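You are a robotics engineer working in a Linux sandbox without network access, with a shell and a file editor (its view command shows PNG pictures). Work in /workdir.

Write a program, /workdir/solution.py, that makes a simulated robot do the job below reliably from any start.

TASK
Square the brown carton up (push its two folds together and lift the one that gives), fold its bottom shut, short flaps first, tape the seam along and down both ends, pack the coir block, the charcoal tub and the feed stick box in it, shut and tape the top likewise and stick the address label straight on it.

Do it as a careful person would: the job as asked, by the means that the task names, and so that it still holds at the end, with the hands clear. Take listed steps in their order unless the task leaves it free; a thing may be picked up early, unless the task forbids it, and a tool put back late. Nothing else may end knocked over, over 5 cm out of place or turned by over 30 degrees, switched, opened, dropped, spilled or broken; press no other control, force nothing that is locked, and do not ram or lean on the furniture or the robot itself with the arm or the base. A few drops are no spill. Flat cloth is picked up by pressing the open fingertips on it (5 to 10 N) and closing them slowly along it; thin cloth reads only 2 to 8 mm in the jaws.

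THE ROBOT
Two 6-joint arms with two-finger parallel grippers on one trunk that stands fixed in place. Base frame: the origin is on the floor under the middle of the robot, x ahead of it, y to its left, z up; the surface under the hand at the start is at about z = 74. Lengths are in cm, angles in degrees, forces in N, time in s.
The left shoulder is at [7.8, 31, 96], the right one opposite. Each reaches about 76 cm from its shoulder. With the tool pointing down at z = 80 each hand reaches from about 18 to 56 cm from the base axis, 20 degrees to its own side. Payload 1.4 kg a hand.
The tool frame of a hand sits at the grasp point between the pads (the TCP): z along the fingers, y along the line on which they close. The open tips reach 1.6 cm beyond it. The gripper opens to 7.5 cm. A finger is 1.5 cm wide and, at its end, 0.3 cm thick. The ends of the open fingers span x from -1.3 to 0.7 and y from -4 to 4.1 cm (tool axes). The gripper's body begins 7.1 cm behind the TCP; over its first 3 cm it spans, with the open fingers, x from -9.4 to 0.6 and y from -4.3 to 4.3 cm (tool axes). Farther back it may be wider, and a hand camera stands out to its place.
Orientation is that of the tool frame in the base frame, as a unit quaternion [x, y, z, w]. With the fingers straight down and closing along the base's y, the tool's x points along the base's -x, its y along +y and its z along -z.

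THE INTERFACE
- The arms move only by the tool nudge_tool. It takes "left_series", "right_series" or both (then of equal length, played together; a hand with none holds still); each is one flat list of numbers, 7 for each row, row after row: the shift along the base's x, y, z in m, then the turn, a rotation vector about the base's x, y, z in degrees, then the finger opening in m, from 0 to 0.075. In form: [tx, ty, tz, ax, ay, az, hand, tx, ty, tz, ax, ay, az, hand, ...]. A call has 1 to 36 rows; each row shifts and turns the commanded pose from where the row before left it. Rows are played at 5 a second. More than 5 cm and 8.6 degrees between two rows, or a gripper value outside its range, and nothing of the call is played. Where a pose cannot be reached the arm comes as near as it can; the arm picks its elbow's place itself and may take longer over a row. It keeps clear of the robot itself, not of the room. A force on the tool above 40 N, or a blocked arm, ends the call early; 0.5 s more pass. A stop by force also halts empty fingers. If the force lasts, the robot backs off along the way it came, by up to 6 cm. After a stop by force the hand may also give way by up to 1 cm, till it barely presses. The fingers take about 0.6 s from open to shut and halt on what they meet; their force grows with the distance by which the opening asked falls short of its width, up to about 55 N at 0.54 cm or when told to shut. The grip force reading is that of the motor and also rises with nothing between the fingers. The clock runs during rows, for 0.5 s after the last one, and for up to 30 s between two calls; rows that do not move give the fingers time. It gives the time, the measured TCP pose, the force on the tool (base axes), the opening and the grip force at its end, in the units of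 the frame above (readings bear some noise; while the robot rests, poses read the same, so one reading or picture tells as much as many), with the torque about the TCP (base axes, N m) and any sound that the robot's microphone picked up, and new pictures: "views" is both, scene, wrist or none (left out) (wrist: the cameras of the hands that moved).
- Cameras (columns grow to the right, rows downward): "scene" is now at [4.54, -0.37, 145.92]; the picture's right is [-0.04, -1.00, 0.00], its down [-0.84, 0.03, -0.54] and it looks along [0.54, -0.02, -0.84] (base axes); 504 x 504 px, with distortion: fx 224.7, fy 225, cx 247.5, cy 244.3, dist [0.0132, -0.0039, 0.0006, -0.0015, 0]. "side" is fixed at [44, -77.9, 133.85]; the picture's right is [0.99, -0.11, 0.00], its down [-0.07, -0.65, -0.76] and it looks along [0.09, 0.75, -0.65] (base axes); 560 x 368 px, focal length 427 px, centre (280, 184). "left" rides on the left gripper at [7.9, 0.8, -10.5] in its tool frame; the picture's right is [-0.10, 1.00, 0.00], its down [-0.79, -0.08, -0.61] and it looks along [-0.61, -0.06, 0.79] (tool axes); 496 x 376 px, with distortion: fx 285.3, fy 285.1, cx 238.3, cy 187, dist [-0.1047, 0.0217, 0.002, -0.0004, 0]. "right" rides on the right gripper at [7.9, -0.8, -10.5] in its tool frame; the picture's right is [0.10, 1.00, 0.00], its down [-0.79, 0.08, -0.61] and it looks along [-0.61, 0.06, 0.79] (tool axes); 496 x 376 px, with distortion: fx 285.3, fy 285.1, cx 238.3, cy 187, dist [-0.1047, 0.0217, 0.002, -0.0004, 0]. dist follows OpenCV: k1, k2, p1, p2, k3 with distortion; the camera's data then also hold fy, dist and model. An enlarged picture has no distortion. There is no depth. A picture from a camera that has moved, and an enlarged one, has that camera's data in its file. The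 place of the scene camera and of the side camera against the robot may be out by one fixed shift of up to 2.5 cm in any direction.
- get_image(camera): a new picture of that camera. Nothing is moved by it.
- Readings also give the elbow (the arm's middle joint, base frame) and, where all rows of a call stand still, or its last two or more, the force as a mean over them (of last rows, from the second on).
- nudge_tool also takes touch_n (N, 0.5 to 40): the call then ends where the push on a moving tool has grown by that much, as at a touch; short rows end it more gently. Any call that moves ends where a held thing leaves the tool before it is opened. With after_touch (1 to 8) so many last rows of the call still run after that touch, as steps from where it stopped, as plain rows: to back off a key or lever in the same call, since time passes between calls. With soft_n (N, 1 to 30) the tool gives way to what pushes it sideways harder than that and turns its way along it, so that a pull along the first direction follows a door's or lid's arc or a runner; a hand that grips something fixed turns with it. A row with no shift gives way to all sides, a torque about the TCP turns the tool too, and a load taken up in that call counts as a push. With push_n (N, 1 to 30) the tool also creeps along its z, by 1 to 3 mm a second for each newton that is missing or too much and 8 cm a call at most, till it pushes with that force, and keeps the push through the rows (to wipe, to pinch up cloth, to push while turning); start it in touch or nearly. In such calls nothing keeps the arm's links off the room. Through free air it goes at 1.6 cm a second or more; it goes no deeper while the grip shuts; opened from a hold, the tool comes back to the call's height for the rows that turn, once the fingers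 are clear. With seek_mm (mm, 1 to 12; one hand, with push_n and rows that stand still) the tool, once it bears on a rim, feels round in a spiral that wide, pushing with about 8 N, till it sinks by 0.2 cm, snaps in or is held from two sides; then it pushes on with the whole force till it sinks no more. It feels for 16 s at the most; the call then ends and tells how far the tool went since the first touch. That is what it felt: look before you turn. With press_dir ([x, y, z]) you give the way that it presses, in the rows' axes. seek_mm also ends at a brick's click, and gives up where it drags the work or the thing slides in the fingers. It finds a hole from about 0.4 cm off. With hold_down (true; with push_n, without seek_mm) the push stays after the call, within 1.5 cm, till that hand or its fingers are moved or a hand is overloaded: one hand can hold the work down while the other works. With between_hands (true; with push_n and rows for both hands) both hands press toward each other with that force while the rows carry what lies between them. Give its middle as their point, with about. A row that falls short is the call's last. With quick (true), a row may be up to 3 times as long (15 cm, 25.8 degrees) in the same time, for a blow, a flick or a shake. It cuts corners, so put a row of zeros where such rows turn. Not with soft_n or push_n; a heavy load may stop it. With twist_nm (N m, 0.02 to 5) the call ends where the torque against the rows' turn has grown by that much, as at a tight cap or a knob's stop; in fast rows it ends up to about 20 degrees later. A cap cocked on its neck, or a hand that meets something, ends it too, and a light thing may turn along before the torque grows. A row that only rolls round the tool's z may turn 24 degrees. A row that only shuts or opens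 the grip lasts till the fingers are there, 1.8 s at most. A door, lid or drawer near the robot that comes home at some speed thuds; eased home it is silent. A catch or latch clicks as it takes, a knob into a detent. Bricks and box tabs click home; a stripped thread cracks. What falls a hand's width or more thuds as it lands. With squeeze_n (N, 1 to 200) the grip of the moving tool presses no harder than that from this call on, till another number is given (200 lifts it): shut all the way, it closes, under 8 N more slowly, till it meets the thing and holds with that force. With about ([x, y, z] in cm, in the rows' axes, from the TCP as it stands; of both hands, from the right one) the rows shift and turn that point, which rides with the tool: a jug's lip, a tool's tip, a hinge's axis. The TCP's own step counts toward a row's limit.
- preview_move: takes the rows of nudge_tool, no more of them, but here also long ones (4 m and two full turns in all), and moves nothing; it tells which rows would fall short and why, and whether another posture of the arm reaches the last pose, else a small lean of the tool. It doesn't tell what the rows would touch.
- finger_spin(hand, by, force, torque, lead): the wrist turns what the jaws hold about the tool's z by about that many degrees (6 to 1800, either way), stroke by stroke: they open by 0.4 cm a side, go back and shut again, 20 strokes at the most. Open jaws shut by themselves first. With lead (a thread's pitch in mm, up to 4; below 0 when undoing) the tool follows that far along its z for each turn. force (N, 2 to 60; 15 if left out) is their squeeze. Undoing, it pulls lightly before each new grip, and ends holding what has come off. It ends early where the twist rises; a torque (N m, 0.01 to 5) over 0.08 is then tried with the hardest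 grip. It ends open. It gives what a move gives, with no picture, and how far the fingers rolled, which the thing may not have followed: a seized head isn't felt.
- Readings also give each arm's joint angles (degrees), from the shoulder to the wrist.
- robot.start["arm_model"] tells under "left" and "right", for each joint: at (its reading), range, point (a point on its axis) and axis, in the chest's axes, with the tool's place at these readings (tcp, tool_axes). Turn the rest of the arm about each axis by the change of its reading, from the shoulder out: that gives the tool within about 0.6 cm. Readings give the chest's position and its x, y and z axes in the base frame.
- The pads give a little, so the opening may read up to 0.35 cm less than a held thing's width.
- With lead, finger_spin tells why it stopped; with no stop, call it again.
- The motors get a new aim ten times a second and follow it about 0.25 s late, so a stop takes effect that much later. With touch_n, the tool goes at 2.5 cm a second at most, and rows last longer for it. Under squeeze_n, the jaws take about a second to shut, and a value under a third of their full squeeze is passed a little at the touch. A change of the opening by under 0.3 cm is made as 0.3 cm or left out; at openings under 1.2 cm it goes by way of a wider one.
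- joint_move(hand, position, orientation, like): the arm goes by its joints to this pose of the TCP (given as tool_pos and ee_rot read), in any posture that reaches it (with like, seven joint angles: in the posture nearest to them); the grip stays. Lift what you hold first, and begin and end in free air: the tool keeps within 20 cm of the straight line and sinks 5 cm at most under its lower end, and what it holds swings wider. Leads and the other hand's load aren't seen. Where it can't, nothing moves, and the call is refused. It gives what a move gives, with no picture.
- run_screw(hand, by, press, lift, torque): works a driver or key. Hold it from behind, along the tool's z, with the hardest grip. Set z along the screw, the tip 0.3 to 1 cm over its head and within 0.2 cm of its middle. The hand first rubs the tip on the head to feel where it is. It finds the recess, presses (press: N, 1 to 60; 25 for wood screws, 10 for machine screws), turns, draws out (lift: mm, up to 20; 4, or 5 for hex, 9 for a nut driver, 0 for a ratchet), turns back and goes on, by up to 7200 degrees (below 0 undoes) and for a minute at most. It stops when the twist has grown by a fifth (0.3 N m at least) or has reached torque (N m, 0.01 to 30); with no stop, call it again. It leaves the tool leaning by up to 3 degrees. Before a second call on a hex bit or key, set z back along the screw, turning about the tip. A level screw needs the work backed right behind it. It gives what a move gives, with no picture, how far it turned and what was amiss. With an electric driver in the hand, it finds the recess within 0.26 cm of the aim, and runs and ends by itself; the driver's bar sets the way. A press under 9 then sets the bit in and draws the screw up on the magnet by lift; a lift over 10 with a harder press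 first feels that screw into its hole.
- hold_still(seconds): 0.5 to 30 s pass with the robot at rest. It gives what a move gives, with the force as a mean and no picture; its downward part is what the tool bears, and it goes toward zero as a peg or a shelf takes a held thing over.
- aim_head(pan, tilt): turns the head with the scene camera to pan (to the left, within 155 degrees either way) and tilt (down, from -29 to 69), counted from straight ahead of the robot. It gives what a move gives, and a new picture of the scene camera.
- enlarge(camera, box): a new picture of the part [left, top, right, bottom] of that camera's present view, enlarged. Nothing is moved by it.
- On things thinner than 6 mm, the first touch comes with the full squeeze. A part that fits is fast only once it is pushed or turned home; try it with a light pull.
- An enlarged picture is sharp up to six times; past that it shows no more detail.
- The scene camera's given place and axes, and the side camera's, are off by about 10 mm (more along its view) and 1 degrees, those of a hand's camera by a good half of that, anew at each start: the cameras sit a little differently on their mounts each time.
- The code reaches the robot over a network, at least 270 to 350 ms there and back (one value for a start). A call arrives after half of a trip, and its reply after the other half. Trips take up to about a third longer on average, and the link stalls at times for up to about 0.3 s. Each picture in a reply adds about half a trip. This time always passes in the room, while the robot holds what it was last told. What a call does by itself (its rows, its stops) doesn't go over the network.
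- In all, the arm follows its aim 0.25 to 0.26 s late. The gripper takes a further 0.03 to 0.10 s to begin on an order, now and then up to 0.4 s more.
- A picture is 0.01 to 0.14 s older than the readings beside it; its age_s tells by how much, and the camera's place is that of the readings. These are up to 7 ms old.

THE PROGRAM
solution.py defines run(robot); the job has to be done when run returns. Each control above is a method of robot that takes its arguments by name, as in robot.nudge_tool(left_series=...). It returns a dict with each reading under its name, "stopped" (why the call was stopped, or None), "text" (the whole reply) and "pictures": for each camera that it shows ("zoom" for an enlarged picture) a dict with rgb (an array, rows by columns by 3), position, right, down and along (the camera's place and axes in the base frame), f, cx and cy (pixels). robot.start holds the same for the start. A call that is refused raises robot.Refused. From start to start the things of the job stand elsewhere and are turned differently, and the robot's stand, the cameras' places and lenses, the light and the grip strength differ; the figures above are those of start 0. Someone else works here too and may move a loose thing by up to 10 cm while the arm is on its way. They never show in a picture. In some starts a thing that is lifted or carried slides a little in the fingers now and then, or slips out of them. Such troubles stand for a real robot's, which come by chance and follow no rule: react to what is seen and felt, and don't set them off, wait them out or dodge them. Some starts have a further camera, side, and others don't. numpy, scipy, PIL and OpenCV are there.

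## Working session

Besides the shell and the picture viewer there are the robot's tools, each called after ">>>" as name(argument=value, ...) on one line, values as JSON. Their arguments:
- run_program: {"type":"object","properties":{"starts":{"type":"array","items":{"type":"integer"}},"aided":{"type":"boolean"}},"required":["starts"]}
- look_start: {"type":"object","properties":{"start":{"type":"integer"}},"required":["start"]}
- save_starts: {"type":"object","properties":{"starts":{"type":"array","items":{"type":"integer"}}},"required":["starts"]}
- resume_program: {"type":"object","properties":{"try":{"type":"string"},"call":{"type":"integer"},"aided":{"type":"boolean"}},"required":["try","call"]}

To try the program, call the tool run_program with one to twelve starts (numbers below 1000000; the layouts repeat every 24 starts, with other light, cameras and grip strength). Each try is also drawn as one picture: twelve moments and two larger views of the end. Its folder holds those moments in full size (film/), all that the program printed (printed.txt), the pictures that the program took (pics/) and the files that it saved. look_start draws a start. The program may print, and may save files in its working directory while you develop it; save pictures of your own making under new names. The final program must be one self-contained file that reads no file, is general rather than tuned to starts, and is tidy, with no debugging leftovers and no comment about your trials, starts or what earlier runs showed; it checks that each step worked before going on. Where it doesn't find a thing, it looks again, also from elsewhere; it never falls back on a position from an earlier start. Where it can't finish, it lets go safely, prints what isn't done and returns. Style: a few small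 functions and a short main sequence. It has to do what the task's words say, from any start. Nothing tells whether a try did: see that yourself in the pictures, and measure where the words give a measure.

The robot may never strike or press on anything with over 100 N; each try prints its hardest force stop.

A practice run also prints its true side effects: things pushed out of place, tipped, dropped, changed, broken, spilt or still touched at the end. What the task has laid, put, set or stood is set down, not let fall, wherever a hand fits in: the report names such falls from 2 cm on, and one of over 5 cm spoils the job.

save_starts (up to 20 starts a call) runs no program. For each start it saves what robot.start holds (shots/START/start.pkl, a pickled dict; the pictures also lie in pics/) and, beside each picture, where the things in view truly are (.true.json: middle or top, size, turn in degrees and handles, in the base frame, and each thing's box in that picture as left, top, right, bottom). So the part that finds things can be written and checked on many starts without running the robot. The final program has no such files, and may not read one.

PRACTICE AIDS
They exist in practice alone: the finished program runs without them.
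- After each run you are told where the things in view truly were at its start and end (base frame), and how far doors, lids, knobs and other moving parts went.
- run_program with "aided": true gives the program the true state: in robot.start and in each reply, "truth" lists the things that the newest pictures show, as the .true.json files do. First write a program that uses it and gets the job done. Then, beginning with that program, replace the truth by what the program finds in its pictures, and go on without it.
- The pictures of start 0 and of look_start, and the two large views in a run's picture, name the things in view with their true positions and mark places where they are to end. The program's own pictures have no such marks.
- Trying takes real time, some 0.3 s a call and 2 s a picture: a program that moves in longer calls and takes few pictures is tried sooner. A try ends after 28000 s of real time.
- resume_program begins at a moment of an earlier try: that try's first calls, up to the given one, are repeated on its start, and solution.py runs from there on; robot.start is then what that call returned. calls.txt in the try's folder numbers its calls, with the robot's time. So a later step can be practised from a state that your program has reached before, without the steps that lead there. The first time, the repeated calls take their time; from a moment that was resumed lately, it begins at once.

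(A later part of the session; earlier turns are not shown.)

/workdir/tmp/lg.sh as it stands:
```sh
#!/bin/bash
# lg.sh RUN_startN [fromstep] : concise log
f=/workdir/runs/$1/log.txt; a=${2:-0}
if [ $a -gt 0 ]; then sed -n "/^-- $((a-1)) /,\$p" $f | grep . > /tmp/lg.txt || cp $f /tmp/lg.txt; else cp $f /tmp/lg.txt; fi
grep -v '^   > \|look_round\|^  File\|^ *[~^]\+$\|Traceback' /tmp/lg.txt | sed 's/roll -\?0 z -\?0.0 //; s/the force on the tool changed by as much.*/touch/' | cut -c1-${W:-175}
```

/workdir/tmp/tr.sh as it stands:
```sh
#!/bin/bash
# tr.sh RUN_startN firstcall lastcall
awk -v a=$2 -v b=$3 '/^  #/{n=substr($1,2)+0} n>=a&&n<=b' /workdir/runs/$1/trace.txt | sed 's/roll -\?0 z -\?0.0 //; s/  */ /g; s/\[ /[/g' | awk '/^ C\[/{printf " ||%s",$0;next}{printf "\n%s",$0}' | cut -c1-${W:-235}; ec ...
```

```bash
cd /workdir && cat src/h_square.py; tmp/lg.sh 088_start69 2 | head -40 | cut -c1-220
```

```text
# ---------------------------------------------------------------- squaring the carton up
# Each of the four poses below is given in the flat carton's frame, for a choice of lean and the walls' angle.

def on_strip(lean, angle=0, outward=0, height=0.4):
    """The left fingertips on the strip of the lower flap that the upper one leaves bare."""
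    return placed(vec(-12 - outward, 0, height), tool_axes(vec(sin(lean[0]), -lean[1], -cos(lean[0])), Y), TIP)


def at_fold(lean, angle, gap=0):
    """The right fingertips beside the fold that gives."""
    point = vec(-3, -11.2 - WIDTH * cos(angle) - gap, max(0.15, WIDTH * sin(angle) - 0.3 - angle / 70))
    return placed(point, rot(Y, -lean) @ tool_axes(vec(0, sin(8), -cos(8)), -X), TIP)


def slid(angle):
    """The carton is moved to the right while it is bent, to leave room on its left."""
    return Y * np.interp(angle, (32, 95), (0, -8))


def at_foot(lean, angle, gap=0):
    """The left fingertips against the fold that stays on the table."""
    point = vec(-1, 11.1 + (CARD - 0.9 * cos(angle)) / sin(angle) + gap, 1.3) + slid(angle)
    along = X * lean + rot(X, -np.interp(angle, (40, 90, 110), (20, 40, 50))) @ -Z
    return placed(point, tool_axes(along, -X), TIP)


def over_fold(lean, angle, gap=0):
    """The right fingers, a little open, astride the raised fold."""
    axes = rot(Y, -lean) @ tool_axes(vec(0, sin(40), -cos(40)), -X)
    reach = np.interp(angle, (35, 50, 70, 90, 110), (4, 3.3, 2.5, 2, 1.5))
    height = 0.7 + WIDTH * (1 if 90 < angle < 109 else sin(angle))
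    return placed(vec(-1, reach - gap - 11 - WIDTH * cos(angle), height) + slid(angle), axes, TIP + Y * 1.5)


SQUARING = {on_strip: ("left", list(product((36, 32, 42), (0.15, 0.4))), (2, 45, 85), SHUT),
            at_fold: ("right", (0, 15, -15, 30), (2, 45, 85), SHUT),
            at_foot: ("left", (0.3, 0, 0.6), (32, 70, 90, 108), SHUT),
            over_fold: ("right", (0, 15, -15, 30), (32, 70, 108, 135), 3)}


def bent(flat, angle):
    return Carton(flat @ Pose(slid(angle)), angle)


def squaring_rooms(job, flat, part, lean):
    hand, _, angles, width = SQUARING[part]
    for angle, gap in [(angle, 0) for angle in angles] + [(32, 4.5), (95, 3)] * (part is over_fold):
        pose, carton = flat @ part(lean, angle, gap) + Z * gap / 2, bent(flat, angle) if part in (at_foot, over_fold) else Carton(flat, angle)
        boxes = job.space.boxes(["carton"]) if part is over_fold else job.around(carton)
        yield job.space.room(hand, pose, boxes, width, touch=(pose @ TIP, 6)) + (0.7 if part is at_foot else 0)
    if part is on_strip:
        yield job.space.stand.gaps(job.space.balls(hand, flat @ on_strip(lean, 0, 2), width)[:-2]).min() - 0.9


def squaring_lean(job, part):
    leans = SQUARING[part][1]
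    return job.space.best(leans, lambda lean: squaring_rooms(job, job.carton.pose, part, lean),
                          "square the carton", lambda lean: leans.index(lean) / 4, 1.5, -0.3)


def squaring_place(job):
    """Where the flat carton is best opened: on the table, within both hands' reach and clear of the other things."""
    flat, things = job.carton.pose, job.space.boxes(["carton", "table"])
    gap = lambda carton: things.gaps(carton.balls()).min()
    places = [flat] + [level(x, flat.pos[1] + aside, yaw) for x, aside, yaw in product(
        np.arange(max(43, job.edge + 15), 55, 2), range(-10, 11, 2), range(-24, 13, 6))]

    def rooms(place):
        yield 2 * ((place @ vec(-14.3, 0, 0))[0] - job.edge)
        yield gap(Carton(place)) + (2 if place is flat else -0.5)
        yield min(gap(Carton(flat.towards(place, part))) for part in (0.3, 0.6)) + 1.5 - min(1, gap(job.carton))
        yield min(gap(bent(place @ Pose(Y * 2.5), 135)), gap(bent(place, 70)))
        for part, (_, leans, _, _) in SQUARING.items():
            yield max(min(squaring_rooms(job, place, part, lean)) for lean in leans[:4])
    cost = lambda place: 0 if place is flat else 0.6 + flat.gap(place)[0] / 30 + flat.gap(place)[1] / 80
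    return job.space.best(places, rooms, "open the carton", cost, 1.6, -0.3)


def see_flat(job):
    flat = search(job, FLAT, job.carton.pose @ FLAT_MIDDLE, 24, "carton")
    job.expect(Carton(flat))


def slide_flat(job, goal):
    """A fingertip of each hand presses on the flat carton and slides it over the table."""
    rig, space = job.rig, job.space
    path = [job.carton.pose.towards(goal, part) for part in np.linspace(0, 1, 4)]
    spots, ways, boxes = {"left": vec(-1, 6.5, 1), "right": vec(-1, -16, 1.1)}, {}, space.boxes(["carton"])
    for hand, spot in spots.items():
        others = ([space.balls("left", pose, SHUT) for pose in ways["left"]] if ways else
                  [carried(flat, np.array([(0, -19, 12, 11)])) for flat in path])
        rooms = lambda axes: (space.room(hand, touching(flat @ spot, axes, Z), boxes, SHUT, other, (flat @ spot, 4))
                              for flat, other in zip(path, others))
        axes = space.best(tips_first(tool_turns(48, 12)), rooms, "slide the carton", lambda axes: 5 + 5 * axes[2, 2])
        ways[hand] = [touching(flat @ spot, axes, Z) for flat in path]
        space.travel(hand, ways[hand][0] + Z * 2, width=SHUT)
    for hand, way in ways.items():
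        ways[hand] = [pose + Z * lower for lower in [(rig.touch(hand, -Z, 3.9).pos - way[0].pos)[2]] for pose in way]
    confirm_flat(job)
    pressed = lambda poses, pull: {hand: [job.press(hand, pose, pull * unit(way[-1].pos - way[0].pos) - Z * 7)
                                          for pose in way[poses]] for hand, way in ways.items()}
    rig.move(pressed(np.s_[:1], 0), speed=0.5, rest=1)
    rig.move(pressed(np.s_[:], 3), speed=0.8, rest=1)
    rig.move({hand: [rig.pose(hand), rig.pose(hand) + Z * 4] for hand in SIDE}, speed=1)
    job.expect(Carton(goal))
    job.park()
    see_flat(job)


def confirm_flat(job):
    flat = job.carton.pose
    seen = look_again(job, job.rig.zoom(around_point(flat @ FLAT_MIDDLE, 24)), FLAT, flat)
    if seen is None or seen.gap(flat)[0] > 1.2:
        raise Failed("the carton was not under the hands")


def ease_open(job):
    """The left hand holds the lower wall down while the right one pushes its fold in and lifts it."""
    rig, space = job.rig, job.space
    left_lean, right_lean = squaring_lean(job, on_strip), squaring_lean(job, at_fold)
    flat, frames = job.carton.pose, {}
    for hand, beside in (("right", at_fold(right_lean, 0, 1.5)), ("left", on_strip(left_lean, 0, 2, 0.1))):
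        space.travel(hand, flat @ beside + Z * 2.5, width=SHUT)
        rig.move({hand: flat @ beside + Z * 1.4}, speed=1)
        frames[hand] = flat + Z * (rig.touch(hand, -Z, 2.9).pos - (flat @ beside).pos)[2]
        confirm_flat(job)
    left = lambda outward, height: frames["left"] @ on_strip(left_lean, 0, outward, height)
    right = lambda angle, gap=0: frames["right"] @ at_fold(right_lean, angle, gap)
    hold = lambda force: job.press("left", left(0, 0.4), flat.axes @ vec(0, -force, -16))
    push = lambda angle: job.press("right", right(angle), flat.axes @ vec(0, np.interp(angle, (20, 60), (7, 3)), 2 * (angle > 3)))
    rig.move({"left": [left(2, 0.75), left(0, 0.75), left(0, 0.3), hold(0)]}, speed=0.4, rest=2)
    rig.move({"right": [right(0, 1), push(0)], "left": [hold(0), hold(3)]}, speed=0.5, rest=1)
    for angles in (np.linspace(4, 30, 7), np.linspace(34, 85, 12)):
        rig.move({"right": [push(angle) for angle in angles]}, speed=0.6, rest=1)
    rig.move({"right": [right(70), right(55), right(36), right(36, 2.5) + Z * 3], "left": [hold(2)] + [hold(0)] * 3}, speed=1)
    rig.move({"left": [left(0, 0.6), left(1.5, 2), left(5, 5)]}, speed=1)
    job.expect(Carton(flat, 32))


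def bend_square(job):
    """Pushes the two folds together and on past square, so that the walls spring back to it."""
    rig, space, start = job.rig, job.space, job.carton.angle
    flat = job.carton.pose @ Pose(-slid(start))
    left_lean, right_lean = squaring_lean(job, at_foot), squaring_lean(job, over_fold)
    left = lambda angle, force, gap=0: job.press("left", flat @ at_foot(left_lean, angle, gap), flat.axes @ Y * -force)
    right = lambda angle, force, gap=0: job.press("right", flat @ over_fold(right_lean, angle, gap), flat.axes @ Y * force)
    space.travel("left", left(start, 0, 1) + Z * 5, width=SHUT)
    space.travel("right", right(start, 0, 4.5) + Z * 2, width=3)
    confirm_carton(job)
    rig.move({"left": [left(start, 0, 1), left(start, 0, 0.5)],
              "right": [right(start, 0, 4) + Z * 0.6, right(start, 0, 1) + Z * 0.3]}, speed=1.2)
    angles = np.linspace(start, 108, 16)
    rig.move({"left": [left(angle, 2) for angle in angles], "right": [right(angle, 2) for angle in angles]}, speed=0.8, rest=1)
    rig.move({"right": [right(111, 1), right(116, 0), right(116, 0), right(116, 0)],
              "left": [left(110, 0), left(110, 0, 1.5) + Z, left(110, 0, 4) + Z * 4.5, left(110, 0, 13) + Z * 16]}, speed=1)
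    rig.move({"right": [right(angle, 0) for angle in np.linspace(116, 142, 6)]}, speed=0.8, rest=8)
    rig.move({"right": [right(angle, 0) for angle in np.linspace(142, 95, 8)] + [right(95, 0, 3) + Z * 2.5]}, speed=1.2)
    job.expect(Carton(flat @ Pose(slid(95) + Y * 2.4), 86))


def square_up(job):
    if job.carton.angle < 12:
        for attempt in range(3):
            place = squaring_place(job)
            if place.gap(job.carton.pose)[0] < 1.5 and place.gap(job.carton.pose)[1] < 7:
                break
            slide_flat(job, place)
        ease_open(job)
        see_carton(job)
    if 12 <= job.carton.angle < 80:
        bend_square(job)
        see_carton(job)
    if job.carton.angle < 80:
        raise Failed("the carton did not stay square")
-- 1 lay the tape gun ready done, call 78, t 216, real 424
    again P(53.5,-25.2,74.0;-0) P(53.3,-25.2,74.0;-2)
    again P(50.0,-25.5,74.0;-0) P(49.6,-25.2,74.0;-0)
    again P(50.0,-25.5,74.0;-0) P(49.6,-25.2,74.0;-0)
    saw C[ 51.8 -30.8   7.7   0. ] ang 2  q0.94  err [ 0.1 -0.6 -0.9 -1.5] ang +0 
Trouble: the carton did not stay square.
    again P(51.0,-23.5,74.0;9) P(50.9,-23.5,74.0;8)
    again P(50.1,-25.4,74.0;-3) P(49.8,-25.3,74.0;-4)
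    again P(50.1,-25.4,74.0;-3) P(49.8,-25.3,74.0;-4)
  !! #145 ease_open:1506 _mv2. ['stopped in row 4 (left hand): the force on the tool passed its limit at 40 N (the readings are from after the stop); the commanded pose is now
Trouble: a move was stopped in row 4 (left hand): the force on the tool passed its limit at 40 N (the readings are from after the stop).
    again P(53.5,-22.2,74.0;2) P(52.7,-22.7,74.0;3)
    again P(51.3,-24.7,74.0;-1) P(51.0,-24.5,74.0;-1)
    again P(51.3,-24.7,74.0;-1) P(51.0,-24.5,74.0;-1)
    saw C[ 51.7 -30.9  -2.3   0. ] ang 30  q0.93  err [ 0.2 -0.5 -0.5 -0.4] ang +0 
   no square the carton 30 [ 1.95  1.51  3.84  7.07 -1.21  0.75]
   no square the carton 15 [-1.86 -2.97 -0.69  2.9  -4.03 -3.5 ]
Trouble: found no way to square the carton.
    saw C[ 51.7 -30.9  -2.4   0. ] ang 30  q0.94  err [ 0.2 -0.5 -0.6 -0.4] ang -0 
   no square the carton 30 [ 1.98  1.53  3.86  7.08 -1.2   0.78]
   no square the carton 15 [-1.85 -2.96 -0.64  2.92 -4.   -3.49]
Trouble: found no way to square the carton.
    saw C[ 51.8 -30.9  -2.3   0. ] ang 30  q0.93  err [ 0.3 -0.5 -0.5 -0.4] ang -0 
   no square the carton 30 [ 1.94  1.49  3.82  7.04 -1.19  0.74]
   no square the carton 15 [-1.84 -2.95 -0.73  2.87 -4.04 -3.48]
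Trouble: found no way to square the carton.
    saw C[ 51.7 -30.9  -2.    0. ] ang 29  q0.94  err [ 0.2 -0.5 -0.2 -0.4] ang -1 
   no square the carton 30 [ 1.86  1.42  3.76  7.01 -1.24  0.67]
   no square the carton 15 [-1.89 -3.   -0.87  2.85 -4.12 -3.53]
Trouble: found no way to square the carton.
    elif not attempt(job,globals()[step.__name__],*args): raise Failed('gave up')
sol.Failed: gave up
```

```bash
cd /workdir && W=200 tmp/tr.sh 088_start69 78 192 | grep -v "park\|withdr\|trav\|back_off" | sed 's/ lag\[[^]]*\]//g; s/ w0.00//g; s/roll -\?0 //' | cut -c1-190; tmp/lg.sh 088_start72 10 | head -14 | cut -c1-200; grep "bring the" runs/088_start72/log.txt | head -3
```

```text
 > slide the carton (array([0., 0., -1.]), array([0., -1., 0.])) room 3.6 0s
 #81 t233 slide_flat:1470 touc. L tip[52.5 -18.8 76.4] F[1. -1. -1.] || C[53. -32. -0. -0.] z 0.1 ang 2 
 #82 t234 slide_flat:1470 touc. L tip[52.5 -18.8 76.3] F[-5. 6. 1.] || C[53. -32. -0. -0.] z 0.1 ang 2 
 #83 t237 slide_flat:1470 touc. R tip[52.3 -41.1 75. ] F[2. 1. 2.] || C[53. -32. 0. -0.] roll 2 z 0.0 ang 2 
 #84 t238 slide_flat:1470 touc. R tip[52.3 -41.1 75. ] F[3. -1. 2.] || C[53. -32. 0. -0.] roll 2 z 0.0 ang 2 
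 again P(53.5,-25.2,74.0;-0) P(53.3,-25.2,74.0;-2)
 #86 t243 slide_flat:1474 _mv2. L tip[51.9 -18.1 74.9] F[2. -2. 4.] R tip[52.2 -41. 74.9] F[-0. 1. 12.] || C[53. -32. 0. -0.] roll 1 z 0.1 ang 2 
 #87 t246 slide_flat:1475 _mv2. L tip[47.8 -18.2 74.6] F[5. -4. 3.] R tip[48.5 -41.2 75. ] F[7. 0. 12.] || C[49.7 -32.2 0.3 -0. ] z 0.1 ang 2 
 #88 t248 slide_flat:1476 _mv2. L tip[48. -18.2 78.6] F[2. -3. -2.] R tip[48.5 -41.2 78.9] F[0. 1. -0.] || C[49.7 -32.2 0.2 -0. ] z 0.1 ang 2 
 > open the carton P(49.5,-25.5,74.0;-6) room 1.1 1s
 > square the carton 36 0.4 room 0.8 0s
 > square the carton 15 room 1.4 0s
 #93 t268 ease_open:1496 _mv2. R tip[47. -53.1 75.5] F[-4. 3. 2.] || C[49.7 -32.2 0.2 0. ] z 0.1 ang 2 
 #94 t270 ease_open:1497 touc. R tip[47. -53. 74.1] F[1. -0. 2.] || C[49.7 -32.2 0.2 0. ] z 0.1 ang 2 
 #95 t272 ease_open:1497 touc. R tip[47. -53. 74.2] F[3. -2. 2.] || C[49.7 -32.2 0.2 0. ] z 0.1 ang 2 
 again P(50.0,-25.5,74.0;-0) P(49.6,-25.2,74.0;-0)
 #98 t282 ease_open:1496 _mv2. L tip[36. -25.4 75.6] F[-1. 4. 1.] || C[49.7 -32.2 0.2 -0. ] z 0.1 ang 2 
 #99 t284 ease_open:1497 touc. L tip[36. -25.4 75. ] F[3. -10. -3.] || C[49.7 -32.2 0.2 -0. ] z 0.1 ang 2 
 #100 t285 ease_open:1497 touc. L tip[36. -25.4 74.7] F[0. -4. -1.] || C[49.7 -32.2 0.2 -0. ] z 0.1 ang 2 
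 #101 t286 ease_open:1497 touc. L tip[36. -25.4 74.6] F[1. -6. -1.] || C[49.7 -32.2 0.2 -0. ] z 0.1 ang 2 
 again P(50.0,-25.5,74.0;-0) P(49.6,-25.2,74.0;-0)
 #103 t294 ease_open:1503 _mv2. L tip[37.8 -25.1 74.2] F[-4. 1. 22.] || C[49.7 -32.2 0.2 -0. ] z 0.1 ang 2 
 #104 t297 ease_open:1504 _mv2. R tip[46.8 -50.9 74.1] F[-4. -6. 2.] L tip[37.9 -25.4 74.4] F[-4. 4. 20.] || C[49.7 -32.2 0.3 -0. ] z 0.1 ang 2 
 #105 t301 ease_open:1506 _mv2. R tip[48. -49.8 80.6] F[4. -8. -3.] || C[48.6 -31. 6.7 -38.5] ang 2 
 #106 t307 ease_open:1506 _mv2. R tip[46.9 -36.8 87.7] F[3. -2. 0.] || C[51.8 -30.3 8.4 -0.1] z 0.1 ang 2 
 #107 t311 ease_open:1507 _mv2. R tip[47. -51.3 85.1] F[-3. 2. -0.] L tip[38.5 -25.2 74.4] F[-1. -0. 18.] || C[51.8 -30.3 8.4 0.1] ang 2 
 #108 t315 ease_open:1508 _mv2. L tip[33.1 -25.5 79.4] F[2. -4. 0.] || C[51.7 -30.2 8.6 -0. ] z 0.1 ang 2 
 saw C[51.8 -30.8 7.7 0. ] ang 2 q0.94 err [0.1 -0.6 -0.9 -1.5] ang +0 
Trouble: the carton did not stay square.
 > open the carton P(49.5,-25.5,74.0;-6) room 1.1 1s
 > slide the carton (array([0.4, -0.5, -0.8]), array([0.6, 0.8, -0.1])) room 2.0 0s
 > slide the carton (array([0., 0., -1.]), array([0., -1., 0.])) room 3.5 0s
 #121 t350 slide_flat:1470 touc. L tip[49.1 -17.5 74.9] F[2. -4. 1.] || C[51.8 -30.3 8.3 -0.1] z 0.1 ang 2 
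 #122 t351 slide_flat:1470 touc. L tip[49.2 -17.5 74.9] F[-6. 7. 2.] || C[51.9 -30.4 8.1 -0.1] z 0.1 ang 2 
 #123 t354 slide_flat:1470 touc. R tip[52.7 -39.5 75.2] F[-1. 0. 2.] || C[51.9 -30.4 8.1 -0.2] ang 2 
 #124 t356 slide_flat:1470 touc. R tip[52.7 -39.6 75.2] F[2. -0. 3.] || C[51.9 -30.4 8.1 0.1] roll 1 z 0.1 ang 2 
 again P(51.0,-23.5,74.0;9) P(50.9,-23.5,74.0;8)
 #126 t360 slide_flat:1474 _mv2. L tip[49. -17.4 74.5] F[-1. 1. 7.] R tip[52.5 -39.5 75. ] F[0. 1. 11.] || C[51.9 -30.4 8.1 -0.1] z 0.1 ang 2 
 #127 t363 slide_flat:1475 _mv2. L tip[48.9 -19.4 74.6] F[-2. 4. 6.] R tip[47.9 -41.5 75. ] F[6. 1. 11.] || C[49.3 -32.3 -3. -0.1] z 0.1 ang 2 
 #128 t365 slide_flat:1476 _mv2. L tip[48.9 -19.3 78.3] F[-4. 5. -0.] R tip[47.7 -41.3 78.7] F[2. -1. -0.] || C[49.3 -32.4 -3. -0.1] z 0.1 ang 2
 > open the carton P(49.5,-25.4,74.0;-6) room 1.1 1s
 > square the carton 36 0.4 room 1.1 0s
 > square the carton 15 room 1.4 0s
 #133 t383 ease_open:1496 _mv2. R tip[45.5 -52.9 75.4] F[-1. -1. 0.] || C[49.3 -32.4 -3. 0. ] z 0.1 ang 2 
 #134 t385 ease_open:1497 touc. R tip[45.4 -52.8 74.2] F[2. -2. 0.] || C[49.3 -32.4 -3. 0. ] z 0.1 ang 2 
 #135 t386 ease_open:1497 touc. R tip[45.4 -52.8 74.1] F[1. -1. 1.] || C[49.3 -32.4 -3. 0. ] z 0.1 ang 2 
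 again P(50.1,-25.4,74.0;-3) P(49.8,-25.3,74.0;-4)
 #138 t395 ease_open:1496 _mv2. L tip[36.1 -24.7 75.6] F[-0. -0. 1.] || C[49.3 -32.4 -3. -0. ] z 0.1 ang 2 
 #139 t397 ease_open:1497 touc. L tip[36. -24.6 74.5] F[2. -4. -1.] || C[49.3 -32.4 -3. -0. ] z 0.1 ang 2 
 #140 t398 ease_open:1497 touc. L tip[36.1 -24.7 74.5] F[1. -2. 0.] || C[49.3 -32.4 -3. -0. ] z 0.1 ang 2 
 again P(50.1,-25.4,74.0;-3) P(49.8,-25.3,74.0;-4)
 #142 t406 ease_open:1503 _mv2. L tip[37.9 -24.4 74.2] F[-5. 1. 21.] || C[49.4 -32.4 -3.1 -0. ] z 0.1 ang 2 
 #143 t409 ease_open:1504 _mv2. R tip[45.5 -50.9 74.1] F[3. -11. 2.] L tip[37.9 -24.7 74.4] F[-4. 5. 20.] || C[49.4 -32.4 -3.1 -0. ] z 0.1 ang 2 
 #144 t413 ease_open:1506 _mv2. R tip[46.9 -49.8 80.7] F[2. -7. -4.] || C[48.2 -31. 4.3 -41.8] ang 2 
 #145 t414 ease_open:1506 _mv2. R tip[46.9 -48.7 81.8] F[4. -2. 0.] || C[51.7 -29. 5.5 1.8] roll 6 z 0.1 ang 2 
 !! #145 ease_open:1506 _mv2. ['stopped in row 4 (left hand): the force on the tool passed its limit at 40 N (the readings are from after the stop); the commanded pose is now the measured on
Trouble: a move was stopped in row 4 (left hand): the force on the tool passed its limit at 40 N (the readings are from after the stop).
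 > open the carton P(51.5,-24.2,74.0;-6) room 1.1 1s
 > slide the carton (array([0.4, -0.5, -0.8]), array([0.6, 0.8, -0.1])) room 1.9 0s
 > slide the carton (array([0., 0., -1.]), array([0., -1., 0.])) room 3.5 0s
 #156 t446 slide_flat:1470 touc. L tip[52.4 -16.2 74.9] F[4. -5. -2.] || C[53.1 -29.6 3.7 -0.1] z 0.1 ang 2 
 #157 t447 slide_flat:1470 touc. L tip[52.3 -16. 74.9] F[-3. 2. 1.] || C[53.1 -29.6 3.5 -0.1] z 0.1 ang 2 
 #158 t450 slide_flat:1470 touc. R tip[53. -38.1 75.2] F[2. 0. 2.] || C[53.1 -29.6 3.5 -0.1] z 0.1 ang 2 
 #159 t451 slide_flat:1470 touc. R tip[53. -38.1 75.2] F[-1. 0. 2.] || C[53.1 -29.6 3.5 -0.1] z 0.1 ang 2 
 again P(53.5,-22.2,74.0;2) P(52.7,-22.7,74.0;3)
 #161 t455 slide_flat:1474 _mv2. L tip[52.2 -15.9 74.5] F[-1. 2. 7.] R tip[53. -38.1 75. ] F[-1. 1. 11.] || C[53.1 -29.6 3.5 -0.1] z 0.1 ang 2 
 #162 t458 slide_flat:1475 _mv2. L tip[50.7 -18.1 74.5] F[-2. 5. 6.] R tip[49.7 -40. 75. ] F[5. 3. 11.] || C[50.8 -31.5 -0.8 -0.1] z 0.1 ang 2 
 #163 t460 slide_flat:1476 _mv2. L tip[50.8 -17.8 78.4] F[2. -2. -1.] R tip[49.8 -40. 78.8] F[0. 0. -1.] || C[50.8 -31.5 -0.8 -0.1] z 0.1 ang 2 
 > open the carton P(51.5,-24.7,74.0;-6) room 1.1 1s
 > square the carton 36 0.4 room 1.1 0s
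 > square the carton 15 room 1.7 0s
 #168 t477 ease_open:1496 _mv2. R tip[48. -52.3 75.6] F[-1. -0. 1.] || C[50.8 -31.5 -0.8 -0.1] ang 2 
 #169 t480 ease_open:1497 touc. R tip[47.9 -52.2 74.1] F[3. -2. 2.] || C[50.8 -31.5 -0.8 -0.1] ang 2 
 #170 t481 ease_open:1497 touc. R tip[47.9 -52.3 74.2] F[2. -1. 1.] || C[50.8 -31.5 -0.8 -0.1] ang 2 
 again P(51.3,-24.7,74.0;-1) P(51.0,-24.5,74.0;-1)
 #173 t490 ease_open:1496 _mv2. L tip[37.3 -24.6 75.6] F[1. -1. 1.] || C[50.8 -31.5 -0.8 -0.1] z 0.1 ang 2 
 #174 t492 ease_open:1497 touc. L tip[37.4 -24.4 74.2] F[-1. -0. 1.] || C[50.8 -31.5 -0.8 -0.1] z 0.1 ang 2 
 #175 t494 ease_open:1497 touc. L tip[37.3 -24.4 74.2] F[2. -4. -0.] || C[50.8 -31.5 -0.8 -0.1] z 0.1 ang 2 
 again P(51.3,-24.7,74.0;-1) P(51.0,-24.5,74.0;-1)
 #177 t501 ease_open:1503 _mv2. L tip[39. -24.3 73.6] F[-3. -2. 20.] || C[51.3 -31.7 -2.5 -0.1] z 0.1 ang 2 
 #178 t504 ease_open:1504 _mv2. R tip[47.7 -50.1 74.1] F[-2. -6. 4.] L tip[38.9 -24.6 73.7] F[-3. 4. 19.] || C[51.3 -31.6 -2.5 -0.1] z 0.1 ang 2 
 #179 t508 ease_open:1506 _mv2. R tip[48.2 -48.4 80.7] F[1. -6. -1.] || C[51.5 -30.6 -1.8 0.2] ang 28 
 #180 t514 ease_open:1506 _mv2. R tip[48.7 -36.9 87.7] F[3. -2. 2.] || C[51.7 -24.6 -1.8 0. ] ang 85 
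 #181 t518 ease_open:1507 _mv2. R tip[48. -50.5 85.1] F[-6. 4. -1.] L tip[39.1 -24.3 73.6] F[-4. -1. 20.] || C[51.6 -30.5 -1.8 -0.1] ang 30 
 #182 t522 ease_open:1508 _mv2. L tip[34.3 -24.5 78.8] F[2. -3. -1.] || C[51.5 -30.4 -1.8 0. ] ang 30 
 saw C[51.7 -30.9 -2.3 0. ] ang 30 q0.93 err [0.2 -0.5 -0.5 -0.4] ang +0 
 > square the carton 0.6 room 1.1 0s
 no square the carton 30 [1.95 1.51 3.84 7.07 -1.21 0.75]
 no square the carton 15 [-1.86 -2.97 -0.69 2.9 -4.03 -3.5 ]
Trouble: found no way to square the carton.
 saw C[51.7 -30.9 -2.4 0. ] ang 30 q0.94 err [0.2 -0.5 -0.6 -0.4] ang -0 
 > square the carton 0.6 room 1.1 0s
 no square the carton 30 [1.98 1.53 3.86 7.08 -1.2 0.78]
 no square the carton 15 [-1.85 -2.96 -0.64 2.92 -4. -3.49]
Trouble: found no way to square the carton.

-- 9 pack the feed stick box done, call 364, t 1159, real 2213
    locate:1107  charco P(68.4,-1.8,74.0;-24) err [-0.   0.2] -0
    again P(68.4,-1.8,74.0;-24) None
Trouble: the charcoal tub was not under the hand.
    saw C[ 43.5 -22.2  25.1 270. ] ang 87 bb=90 fb=90 lb=90 rb=90 lt=-2 rt=-2 q0.96  err [ 0.1  0.2 -0.1  0. ] ang -0 
    locate:1107  charco P(68.3,-1.8,74.0;-26) err [-0.1  0.2] -0
    again P(68.3,-1.8,74.0;-26) None
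Trouble: the charcoal tub was not under the hand.
    saw C[ 43.5 -22.2  25.7 270. ] ang 88 bb=90 fb=90 lb=90 rb=90 lt=-3 rt=-2 q0.96  err [0.1 0.2 0.5 0. ] ang +1 
    locate:1107  charco P(68.5,-1.8,74.0;15) err [0.1 0.2] 0
    again P(68.5,-1.8,74.0;15) None
Trouble: the charcoal tub was not under the hand.
    saw C[ 43.5 -22.2  25.3 270. ] ang 88 bb=90 fb=90 lb=90 rb=90 lt=-2 q0.96  err [0.1 0.2 0.1 0. ] ang +1 
    locate:1107  charco P(68.3,-1.9,74.0;-19) err [-0.1  0.1] -0
   > bring the coir block near left P(48.6,3.5,74.0;-173) P(0.0,0.0,3.3;0) -1.42 P(45.8,2.0,74.0;140) room 2.5 0s
   > bring the feed stick box near left P(50.8,15.7,74.0;82) P(0.0,0.0,2.7;-3) -0.96 P(43.8,8.0,74.0;160) room 2.0 0s
   > bring the charcoal tub near right P(68.4,-1.8,74.0;-159) P(0.0,0.0,5.3;0) -0.75 P(45.8,-2.0,74.0;140) room 1.9 0s
```

```bash
cd /workdir && ls && wc -l src/*.py && cat src/h_square.py
```

```text
b.py
m
old
pics
runs
shots
solution.py
src
start0
tmp
   210 src/a_geo.py
   118 src/b_view.py
   120 src/b_wshape.py
   139 src/c_rig.py
   122 src/d_cal.py
   118 src/dev1.py
   174 src/e_plan.py
    67 src/f_carton.py
    40 src/g_a_things.py
    76 src/g_job.py
   166 src/g_look.py
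   138 src/g_see.py
   176 src/h_square.py
    37 src/harness.py
   152 src/i_turn.py
   131 src/j_flaps.py
   275 src/k_tape.py
   191 src/l_pack.py
    95 src/m_label.py
    81 src/y_main.py
  2626 total


# ---------------------------------------------------------------- squaring the carton up
# Each of the four poses below is given in the flat carton's frame, for a choice of lean and the walls' angle.

def on_strip(lean, angle=0, outward=0, height=0.4):
    """The left fingertips on the strip of the lower flap that the upper one leaves bare."""
    return placed(vec(-12 - outward, 0, height), tool_axes(vec(sin(lean[0]), -lean[1], -cos(lean[0])), Y), TIP)


def at_fold(lean, angle, gap=0):
    """The right fingertips beside the fold that gives."""
    point = vec(-3, -11.2 - WIDTH * cos(angle) - gap, max(0.15, WIDTH * sin(angle) - 0.3 - angle / 70))
    return placed(point, rot(Y, -lean) @ tool_axes(vec(0, sin(8), -cos(8)), -X), TIP)


def slid(angle):
    """The carton is moved to the right while it is bent, to leave room on its left."""
    return Y * np.interp(angle, (32, 95), (0, -8))


def at_foot(lean, angle, gap=0):
    """The left fingertips against the fold that stays on the table."""
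    point = vec(-1, 11.1 + (CARD - 0.9 * cos(angle)) / sin(angle) + gap, 1.3) + slid(angle)
    along = X * lean + rot(X, -np.interp(angle, (40, 90, 110), (20, 40, 50))) @ -Z
    return placed(point, tool_axes(along, -X), TIP)


def over_fold(lean, angle, gap=0):
    """The right fingers, a little open, astride the raised fold."""
    axes = rot(Y, -lean) @ tool_axes(vec(0, sin(40), -cos(40)), -X)
    reach = np.interp(angle, (35, 50, 70, 90, 110), (4, 3.3, 2.5, 2, 1.5))
    height = 0.7 + WIDTH * (1 if 90 < angle < 109 else sin(angle))
    return placed(vec(-1, reach - gap - 11 - WIDTH * cos(angle), height) + slid(angle), axes, TIP + Y * 1.5)


SQUARING = {on_strip: ("left", list(product((36, 32, 42), (0.15, 0.4))), (2, 45, 85), SHUT),
            at_fold: ("right", (0, 15, -15, 30), (2, 45, 85), SHUT),
            at_foot: ("left", (0.3, 0, 0.6), (32, 70, 90, 108), SHUT),
            over_fold: ("right", (0, 15, -15, 30), (32, 70, 108, 135), 3)}


def bent(flat, angle):
    return Carton(flat @ Pose(slid(angle)), angle)


def squaring_rooms(job, flat, part, lean):
    hand, _, angles, width = SQUARING[part]
    for angle, gap in [(angle, 0) for angle in angles] + [(32, 4.5), (95, 3)] * (part is over_fold):
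        pose, carton = flat @ part(lean, angle, gap) + Z * gap / 2, bent(flat, angle) if part in (at_foot, over_fold) else Carton(flat, angle)
        boxes = job.space.boxes(["carton"]) if part is over_fold else job.around(carton)
        yield job.space.room(hand, pose, boxes, width, touch=(pose @ TIP, 6)) + (0.7 if part is at_foot else 0)
    if part is on_strip:
        yield job.space.stand.gaps(job.space.balls(hand, flat @ on_strip(lean, 0, 2), width)[:-2]).min() - 0.9


def squaring_lean(job, part):
    leans = SQUARING[part][1]
    return job.space.best(leans, lambda lean: squaring_rooms(job, job.carton.pose, part, lean),
                          "square the carton", lambda lean: leans.index(lean) / 4, 1.5, -0.3)


def squaring_place(job):
    """Where the flat carton is best opened: on the table, within both hands' reach and clear of the other things."""
    flat, things = job.carton.pose, job.space.boxes(["carton", "table"])
    gap = lambda carton: things.gaps(carton.balls()).min()
    places = [flat] + [level(x, flat.pos[1] + aside, yaw) for x, aside, yaw in product(
        np.arange(max(43, job.edge + 15), 55, 2), range(-10, 11, 2), range(-24, 13, 6))]

    def rooms(place):
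        yield 2 * ((place @ vec(-14.3, 0, 0))[0] - job.edge)
        yield gap(Carton(place)) + (2 if place is flat else -0.5)
        yield min(gap(Carton(flat.towards(place, part))) for part in (0.3, 0.6)) + 1.5 - min(1, gap(job.carton))
        yield min(gap(bent(place @ Pose(Y * 2.5), 135)), gap(bent(place, 70)))
        for part, (_, leans, _, _) in SQUARING.items():
            yield max(min(squaring_rooms(job, place, part, lean)) for lean in leans[:4])
    cost = lambda place: 0 if place is flat else 0.6 + flat.gap(place)[0] / 30 + flat.gap(place)[1] / 80
    return job.space.best(places, rooms, "open the carton", cost, 1.6, -0.3)


def see_flat(job):
    flat = search(job, FLAT, job.carton.pose @ FLAT_MIDDLE, 24, "carton")
    job.expect(Carton(flat))


def slide_flat(job, goal):
    """A fingertip of each hand presses on the flat carton and slides it over the table."""
    rig, space = job.rig, job.space
    path = [job.carton.pose.towards(goal, part) for part in np.linspace(0, 1, 4)]
    spots, ways, boxes = {"left": vec(-1, 6.5, 1), "right": vec(-1, -16, 1.1)}, {}, space.boxes(["carton"])
    for hand, spot in spots.items():
        others = ([space.balls("left", pose, SHUT) for pose in ways["left"]] if ways else
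                  [carried(flat, np.array([(0, -19, 12, 11)])) for flat in path])
        rooms = lambda axes: (space.room(hand, touching(flat @ spot, axes, Z), boxes, SHUT, other, (flat @ spot, 4))
                              for flat, other in zip(path, others))
        axes = space.best(tips_first(tool_turns(48, 12)), rooms, "slide the carton", lambda axes: 5 + 5 * axes[2, 2])
        ways[hand] = [touching(flat @ spot, axes, Z) for flat in path]
        space.travel(hand, ways[hand][0] + Z * 2, width=SHUT)
    for hand, way in ways.items():
        ways[hand] = [pose + Z * lower for lower in [(rig.touch(hand, -Z, 3.9).pos - way[0].pos)[2]] for pose in way]
    confirm_flat(job)
    pressed = lambda poses, pull: {hand: [job.press(hand, pose, pull * unit(way[-1].pos - way[0].pos) - Z * 7)
                                          for pose in way[poses]] for hand, way in ways.items()}
    rig.move(pressed(np.s_[:1], 0), speed=0.5, rest=1)
    rig.move(pressed(np.s_[:], 3), speed=0.8, rest=1)
    rig.move({hand: [rig.pose(hand), rig.pose(hand) + Z * 4] for hand in SIDE}, speed=1)
    job.expect(Carton(goal))
    job.park()
    see_flat(job)


def confirm_flat(job):
    flat = job.carton.pose
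    seen = look_again(job, job.rig.zoom(around_point(flat @ FLAT_MIDDLE, 24)), FLAT, flat)
    if seen is None or seen.gap(flat)[0] > 1.2:
        raise Failed("the carton was not under the hands")


def ease_open(job):
    """The left hand holds the lower wall down while the right one pushes its fold in and lifts it."""
    rig, space = job.rig, job.space
    left_lean, right_lean = squaring_lean(job, on_strip), squaring_lean(job, at_fold)
    flat, frames = job.carton.pose, {}
    for hand, beside in (("right", at_fold(right_lean, 0, 1.5)), ("left", on_strip(left_lean, 0, 2, 0.1))):
        space.travel(hand, flat @ beside + Z * 2.5, width=SHUT)
        rig.move({hand: flat @ beside + Z * 1.4}, speed=1)
        frames[hand] = flat + Z * (rig.touch(hand, -Z, 2.9).pos - (flat @ beside).pos)[2]
        confirm_flat(job)
    left = lambda outward, height: frames["left"] @ on_strip(left_lean, 0, outward, height)
    right = lambda angle, gap=0: frames["right"] @ at_fold(right_lean, angle, gap)
    hold = lambda force: job.press("left", left(0, 0.4), flat.axes @ vec(0, -force, -16))
    push = lambda angle: job.press("right", right(angle), flat.axes @ vec(0, np.interp(angle, (20, 60), (7, 3)), 2 * (angle > 3)))
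    rig.move({"left": [left(2, 0.75), left(0, 0.75), left(0, 0.3), hold(0)]}, speed=0.4, rest=2)
    rig.move({"right": [right(0, 1), push(0)], "left": [hold(0), hold(3)]}, speed=0.5, rest=1)
    for angles in (np.linspace(4, 30, 7), np.linspace(34, 85, 12)):
        rig.move({"right": [push(angle) for angle in angles]}, speed=0.6, rest=1)
    rig.move({"right": [right(70), right(55), right(36), right(36, 2.5) + Z * 3], "left": [hold(2)] + [hold(0)] * 3}, speed=1)
    rig.move({"left": [left(0, 0.6), left(1.5, 2), left(5, 5)]}, speed=1)
    job.expect(Carton(flat, 32))


def bend_square(job):
    """Pushes the two folds together and on past square, so that the walls spring back to it."""
    rig, space, start = job.rig, job.space, job.carton.angle
    flat = job.carton.pose @ Pose(-slid(start))
    left_lean, right_lean = squaring_lean(job, at_foot), squaring_lean(job, over_fold)
    left = lambda angle, force, gap=0: job.press("left", flat @ at_foot(left_lean, angle, gap), flat.axes @ Y * -force)
    right = lambda angle, force, gap=0: job.press("right", flat @ over_fold(right_lean, angle, gap), flat.axes @ Y * force)
    space.travel("left", left(start, 0, 1) + Z * 5, width=SHUT)
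    space.travel("right", right(start, 0, 4.5) + Z * 2, width=3)
    confirm_carton(job)
    rig.move({"left": [left(start, 0, 1), left(start, 0, 0.5)],
              "right": [right(start, 0, 4) + Z * 0.6, right(start, 0, 1) + Z * 0.3]}, speed=1.2)
    angles = np.linspace(start, 108, 16)
    rig.move({"left": [left(angle, 2) for angle in angles], "right": [right(angle, 2) for angle in angles]}, speed=0.8, rest=1)
    rig.move({"right": [right(111, 1), right(116, 0), right(116, 0), right(116, 0)],
              "left": [left(110, 0), left(110, 0, 1.5) + Z, left(110, 0, 4) + Z * 4.5, left(110, 0, 13) + Z * 16]}, speed=1)
    rig.move({"right": [right(angle, 0) for angle in np.linspace(116, 142, 6)]}, speed=0.8, rest=8)
    rig.move({"right": [right(angle, 0) for angle in np.linspace(142, 95, 8)] + [right(95, 0, 3) + Z * 2.5]}, speed=1.2)
    job.expect(Carton(flat @ Pose(slid(95) + Y * 2.4), 86))


def square_up(job):
    if job.carton.angle < 12:
        for attempt in range(3):
            place = squaring_place(job)
            if place.gap(job.carton.pose)[0] < 1.5 and place.gap(job.carton.pose)[1] < 7:
                break
            slide_flat(job, place)
        ease_open(job)
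        see_carton(job)
    if 12 <= job.carton.angle < 80:
        bend_square(job)
        see_carton(job)
    if job.carton.angle < 80:
        raise Failed("the carton did not stay square")
```

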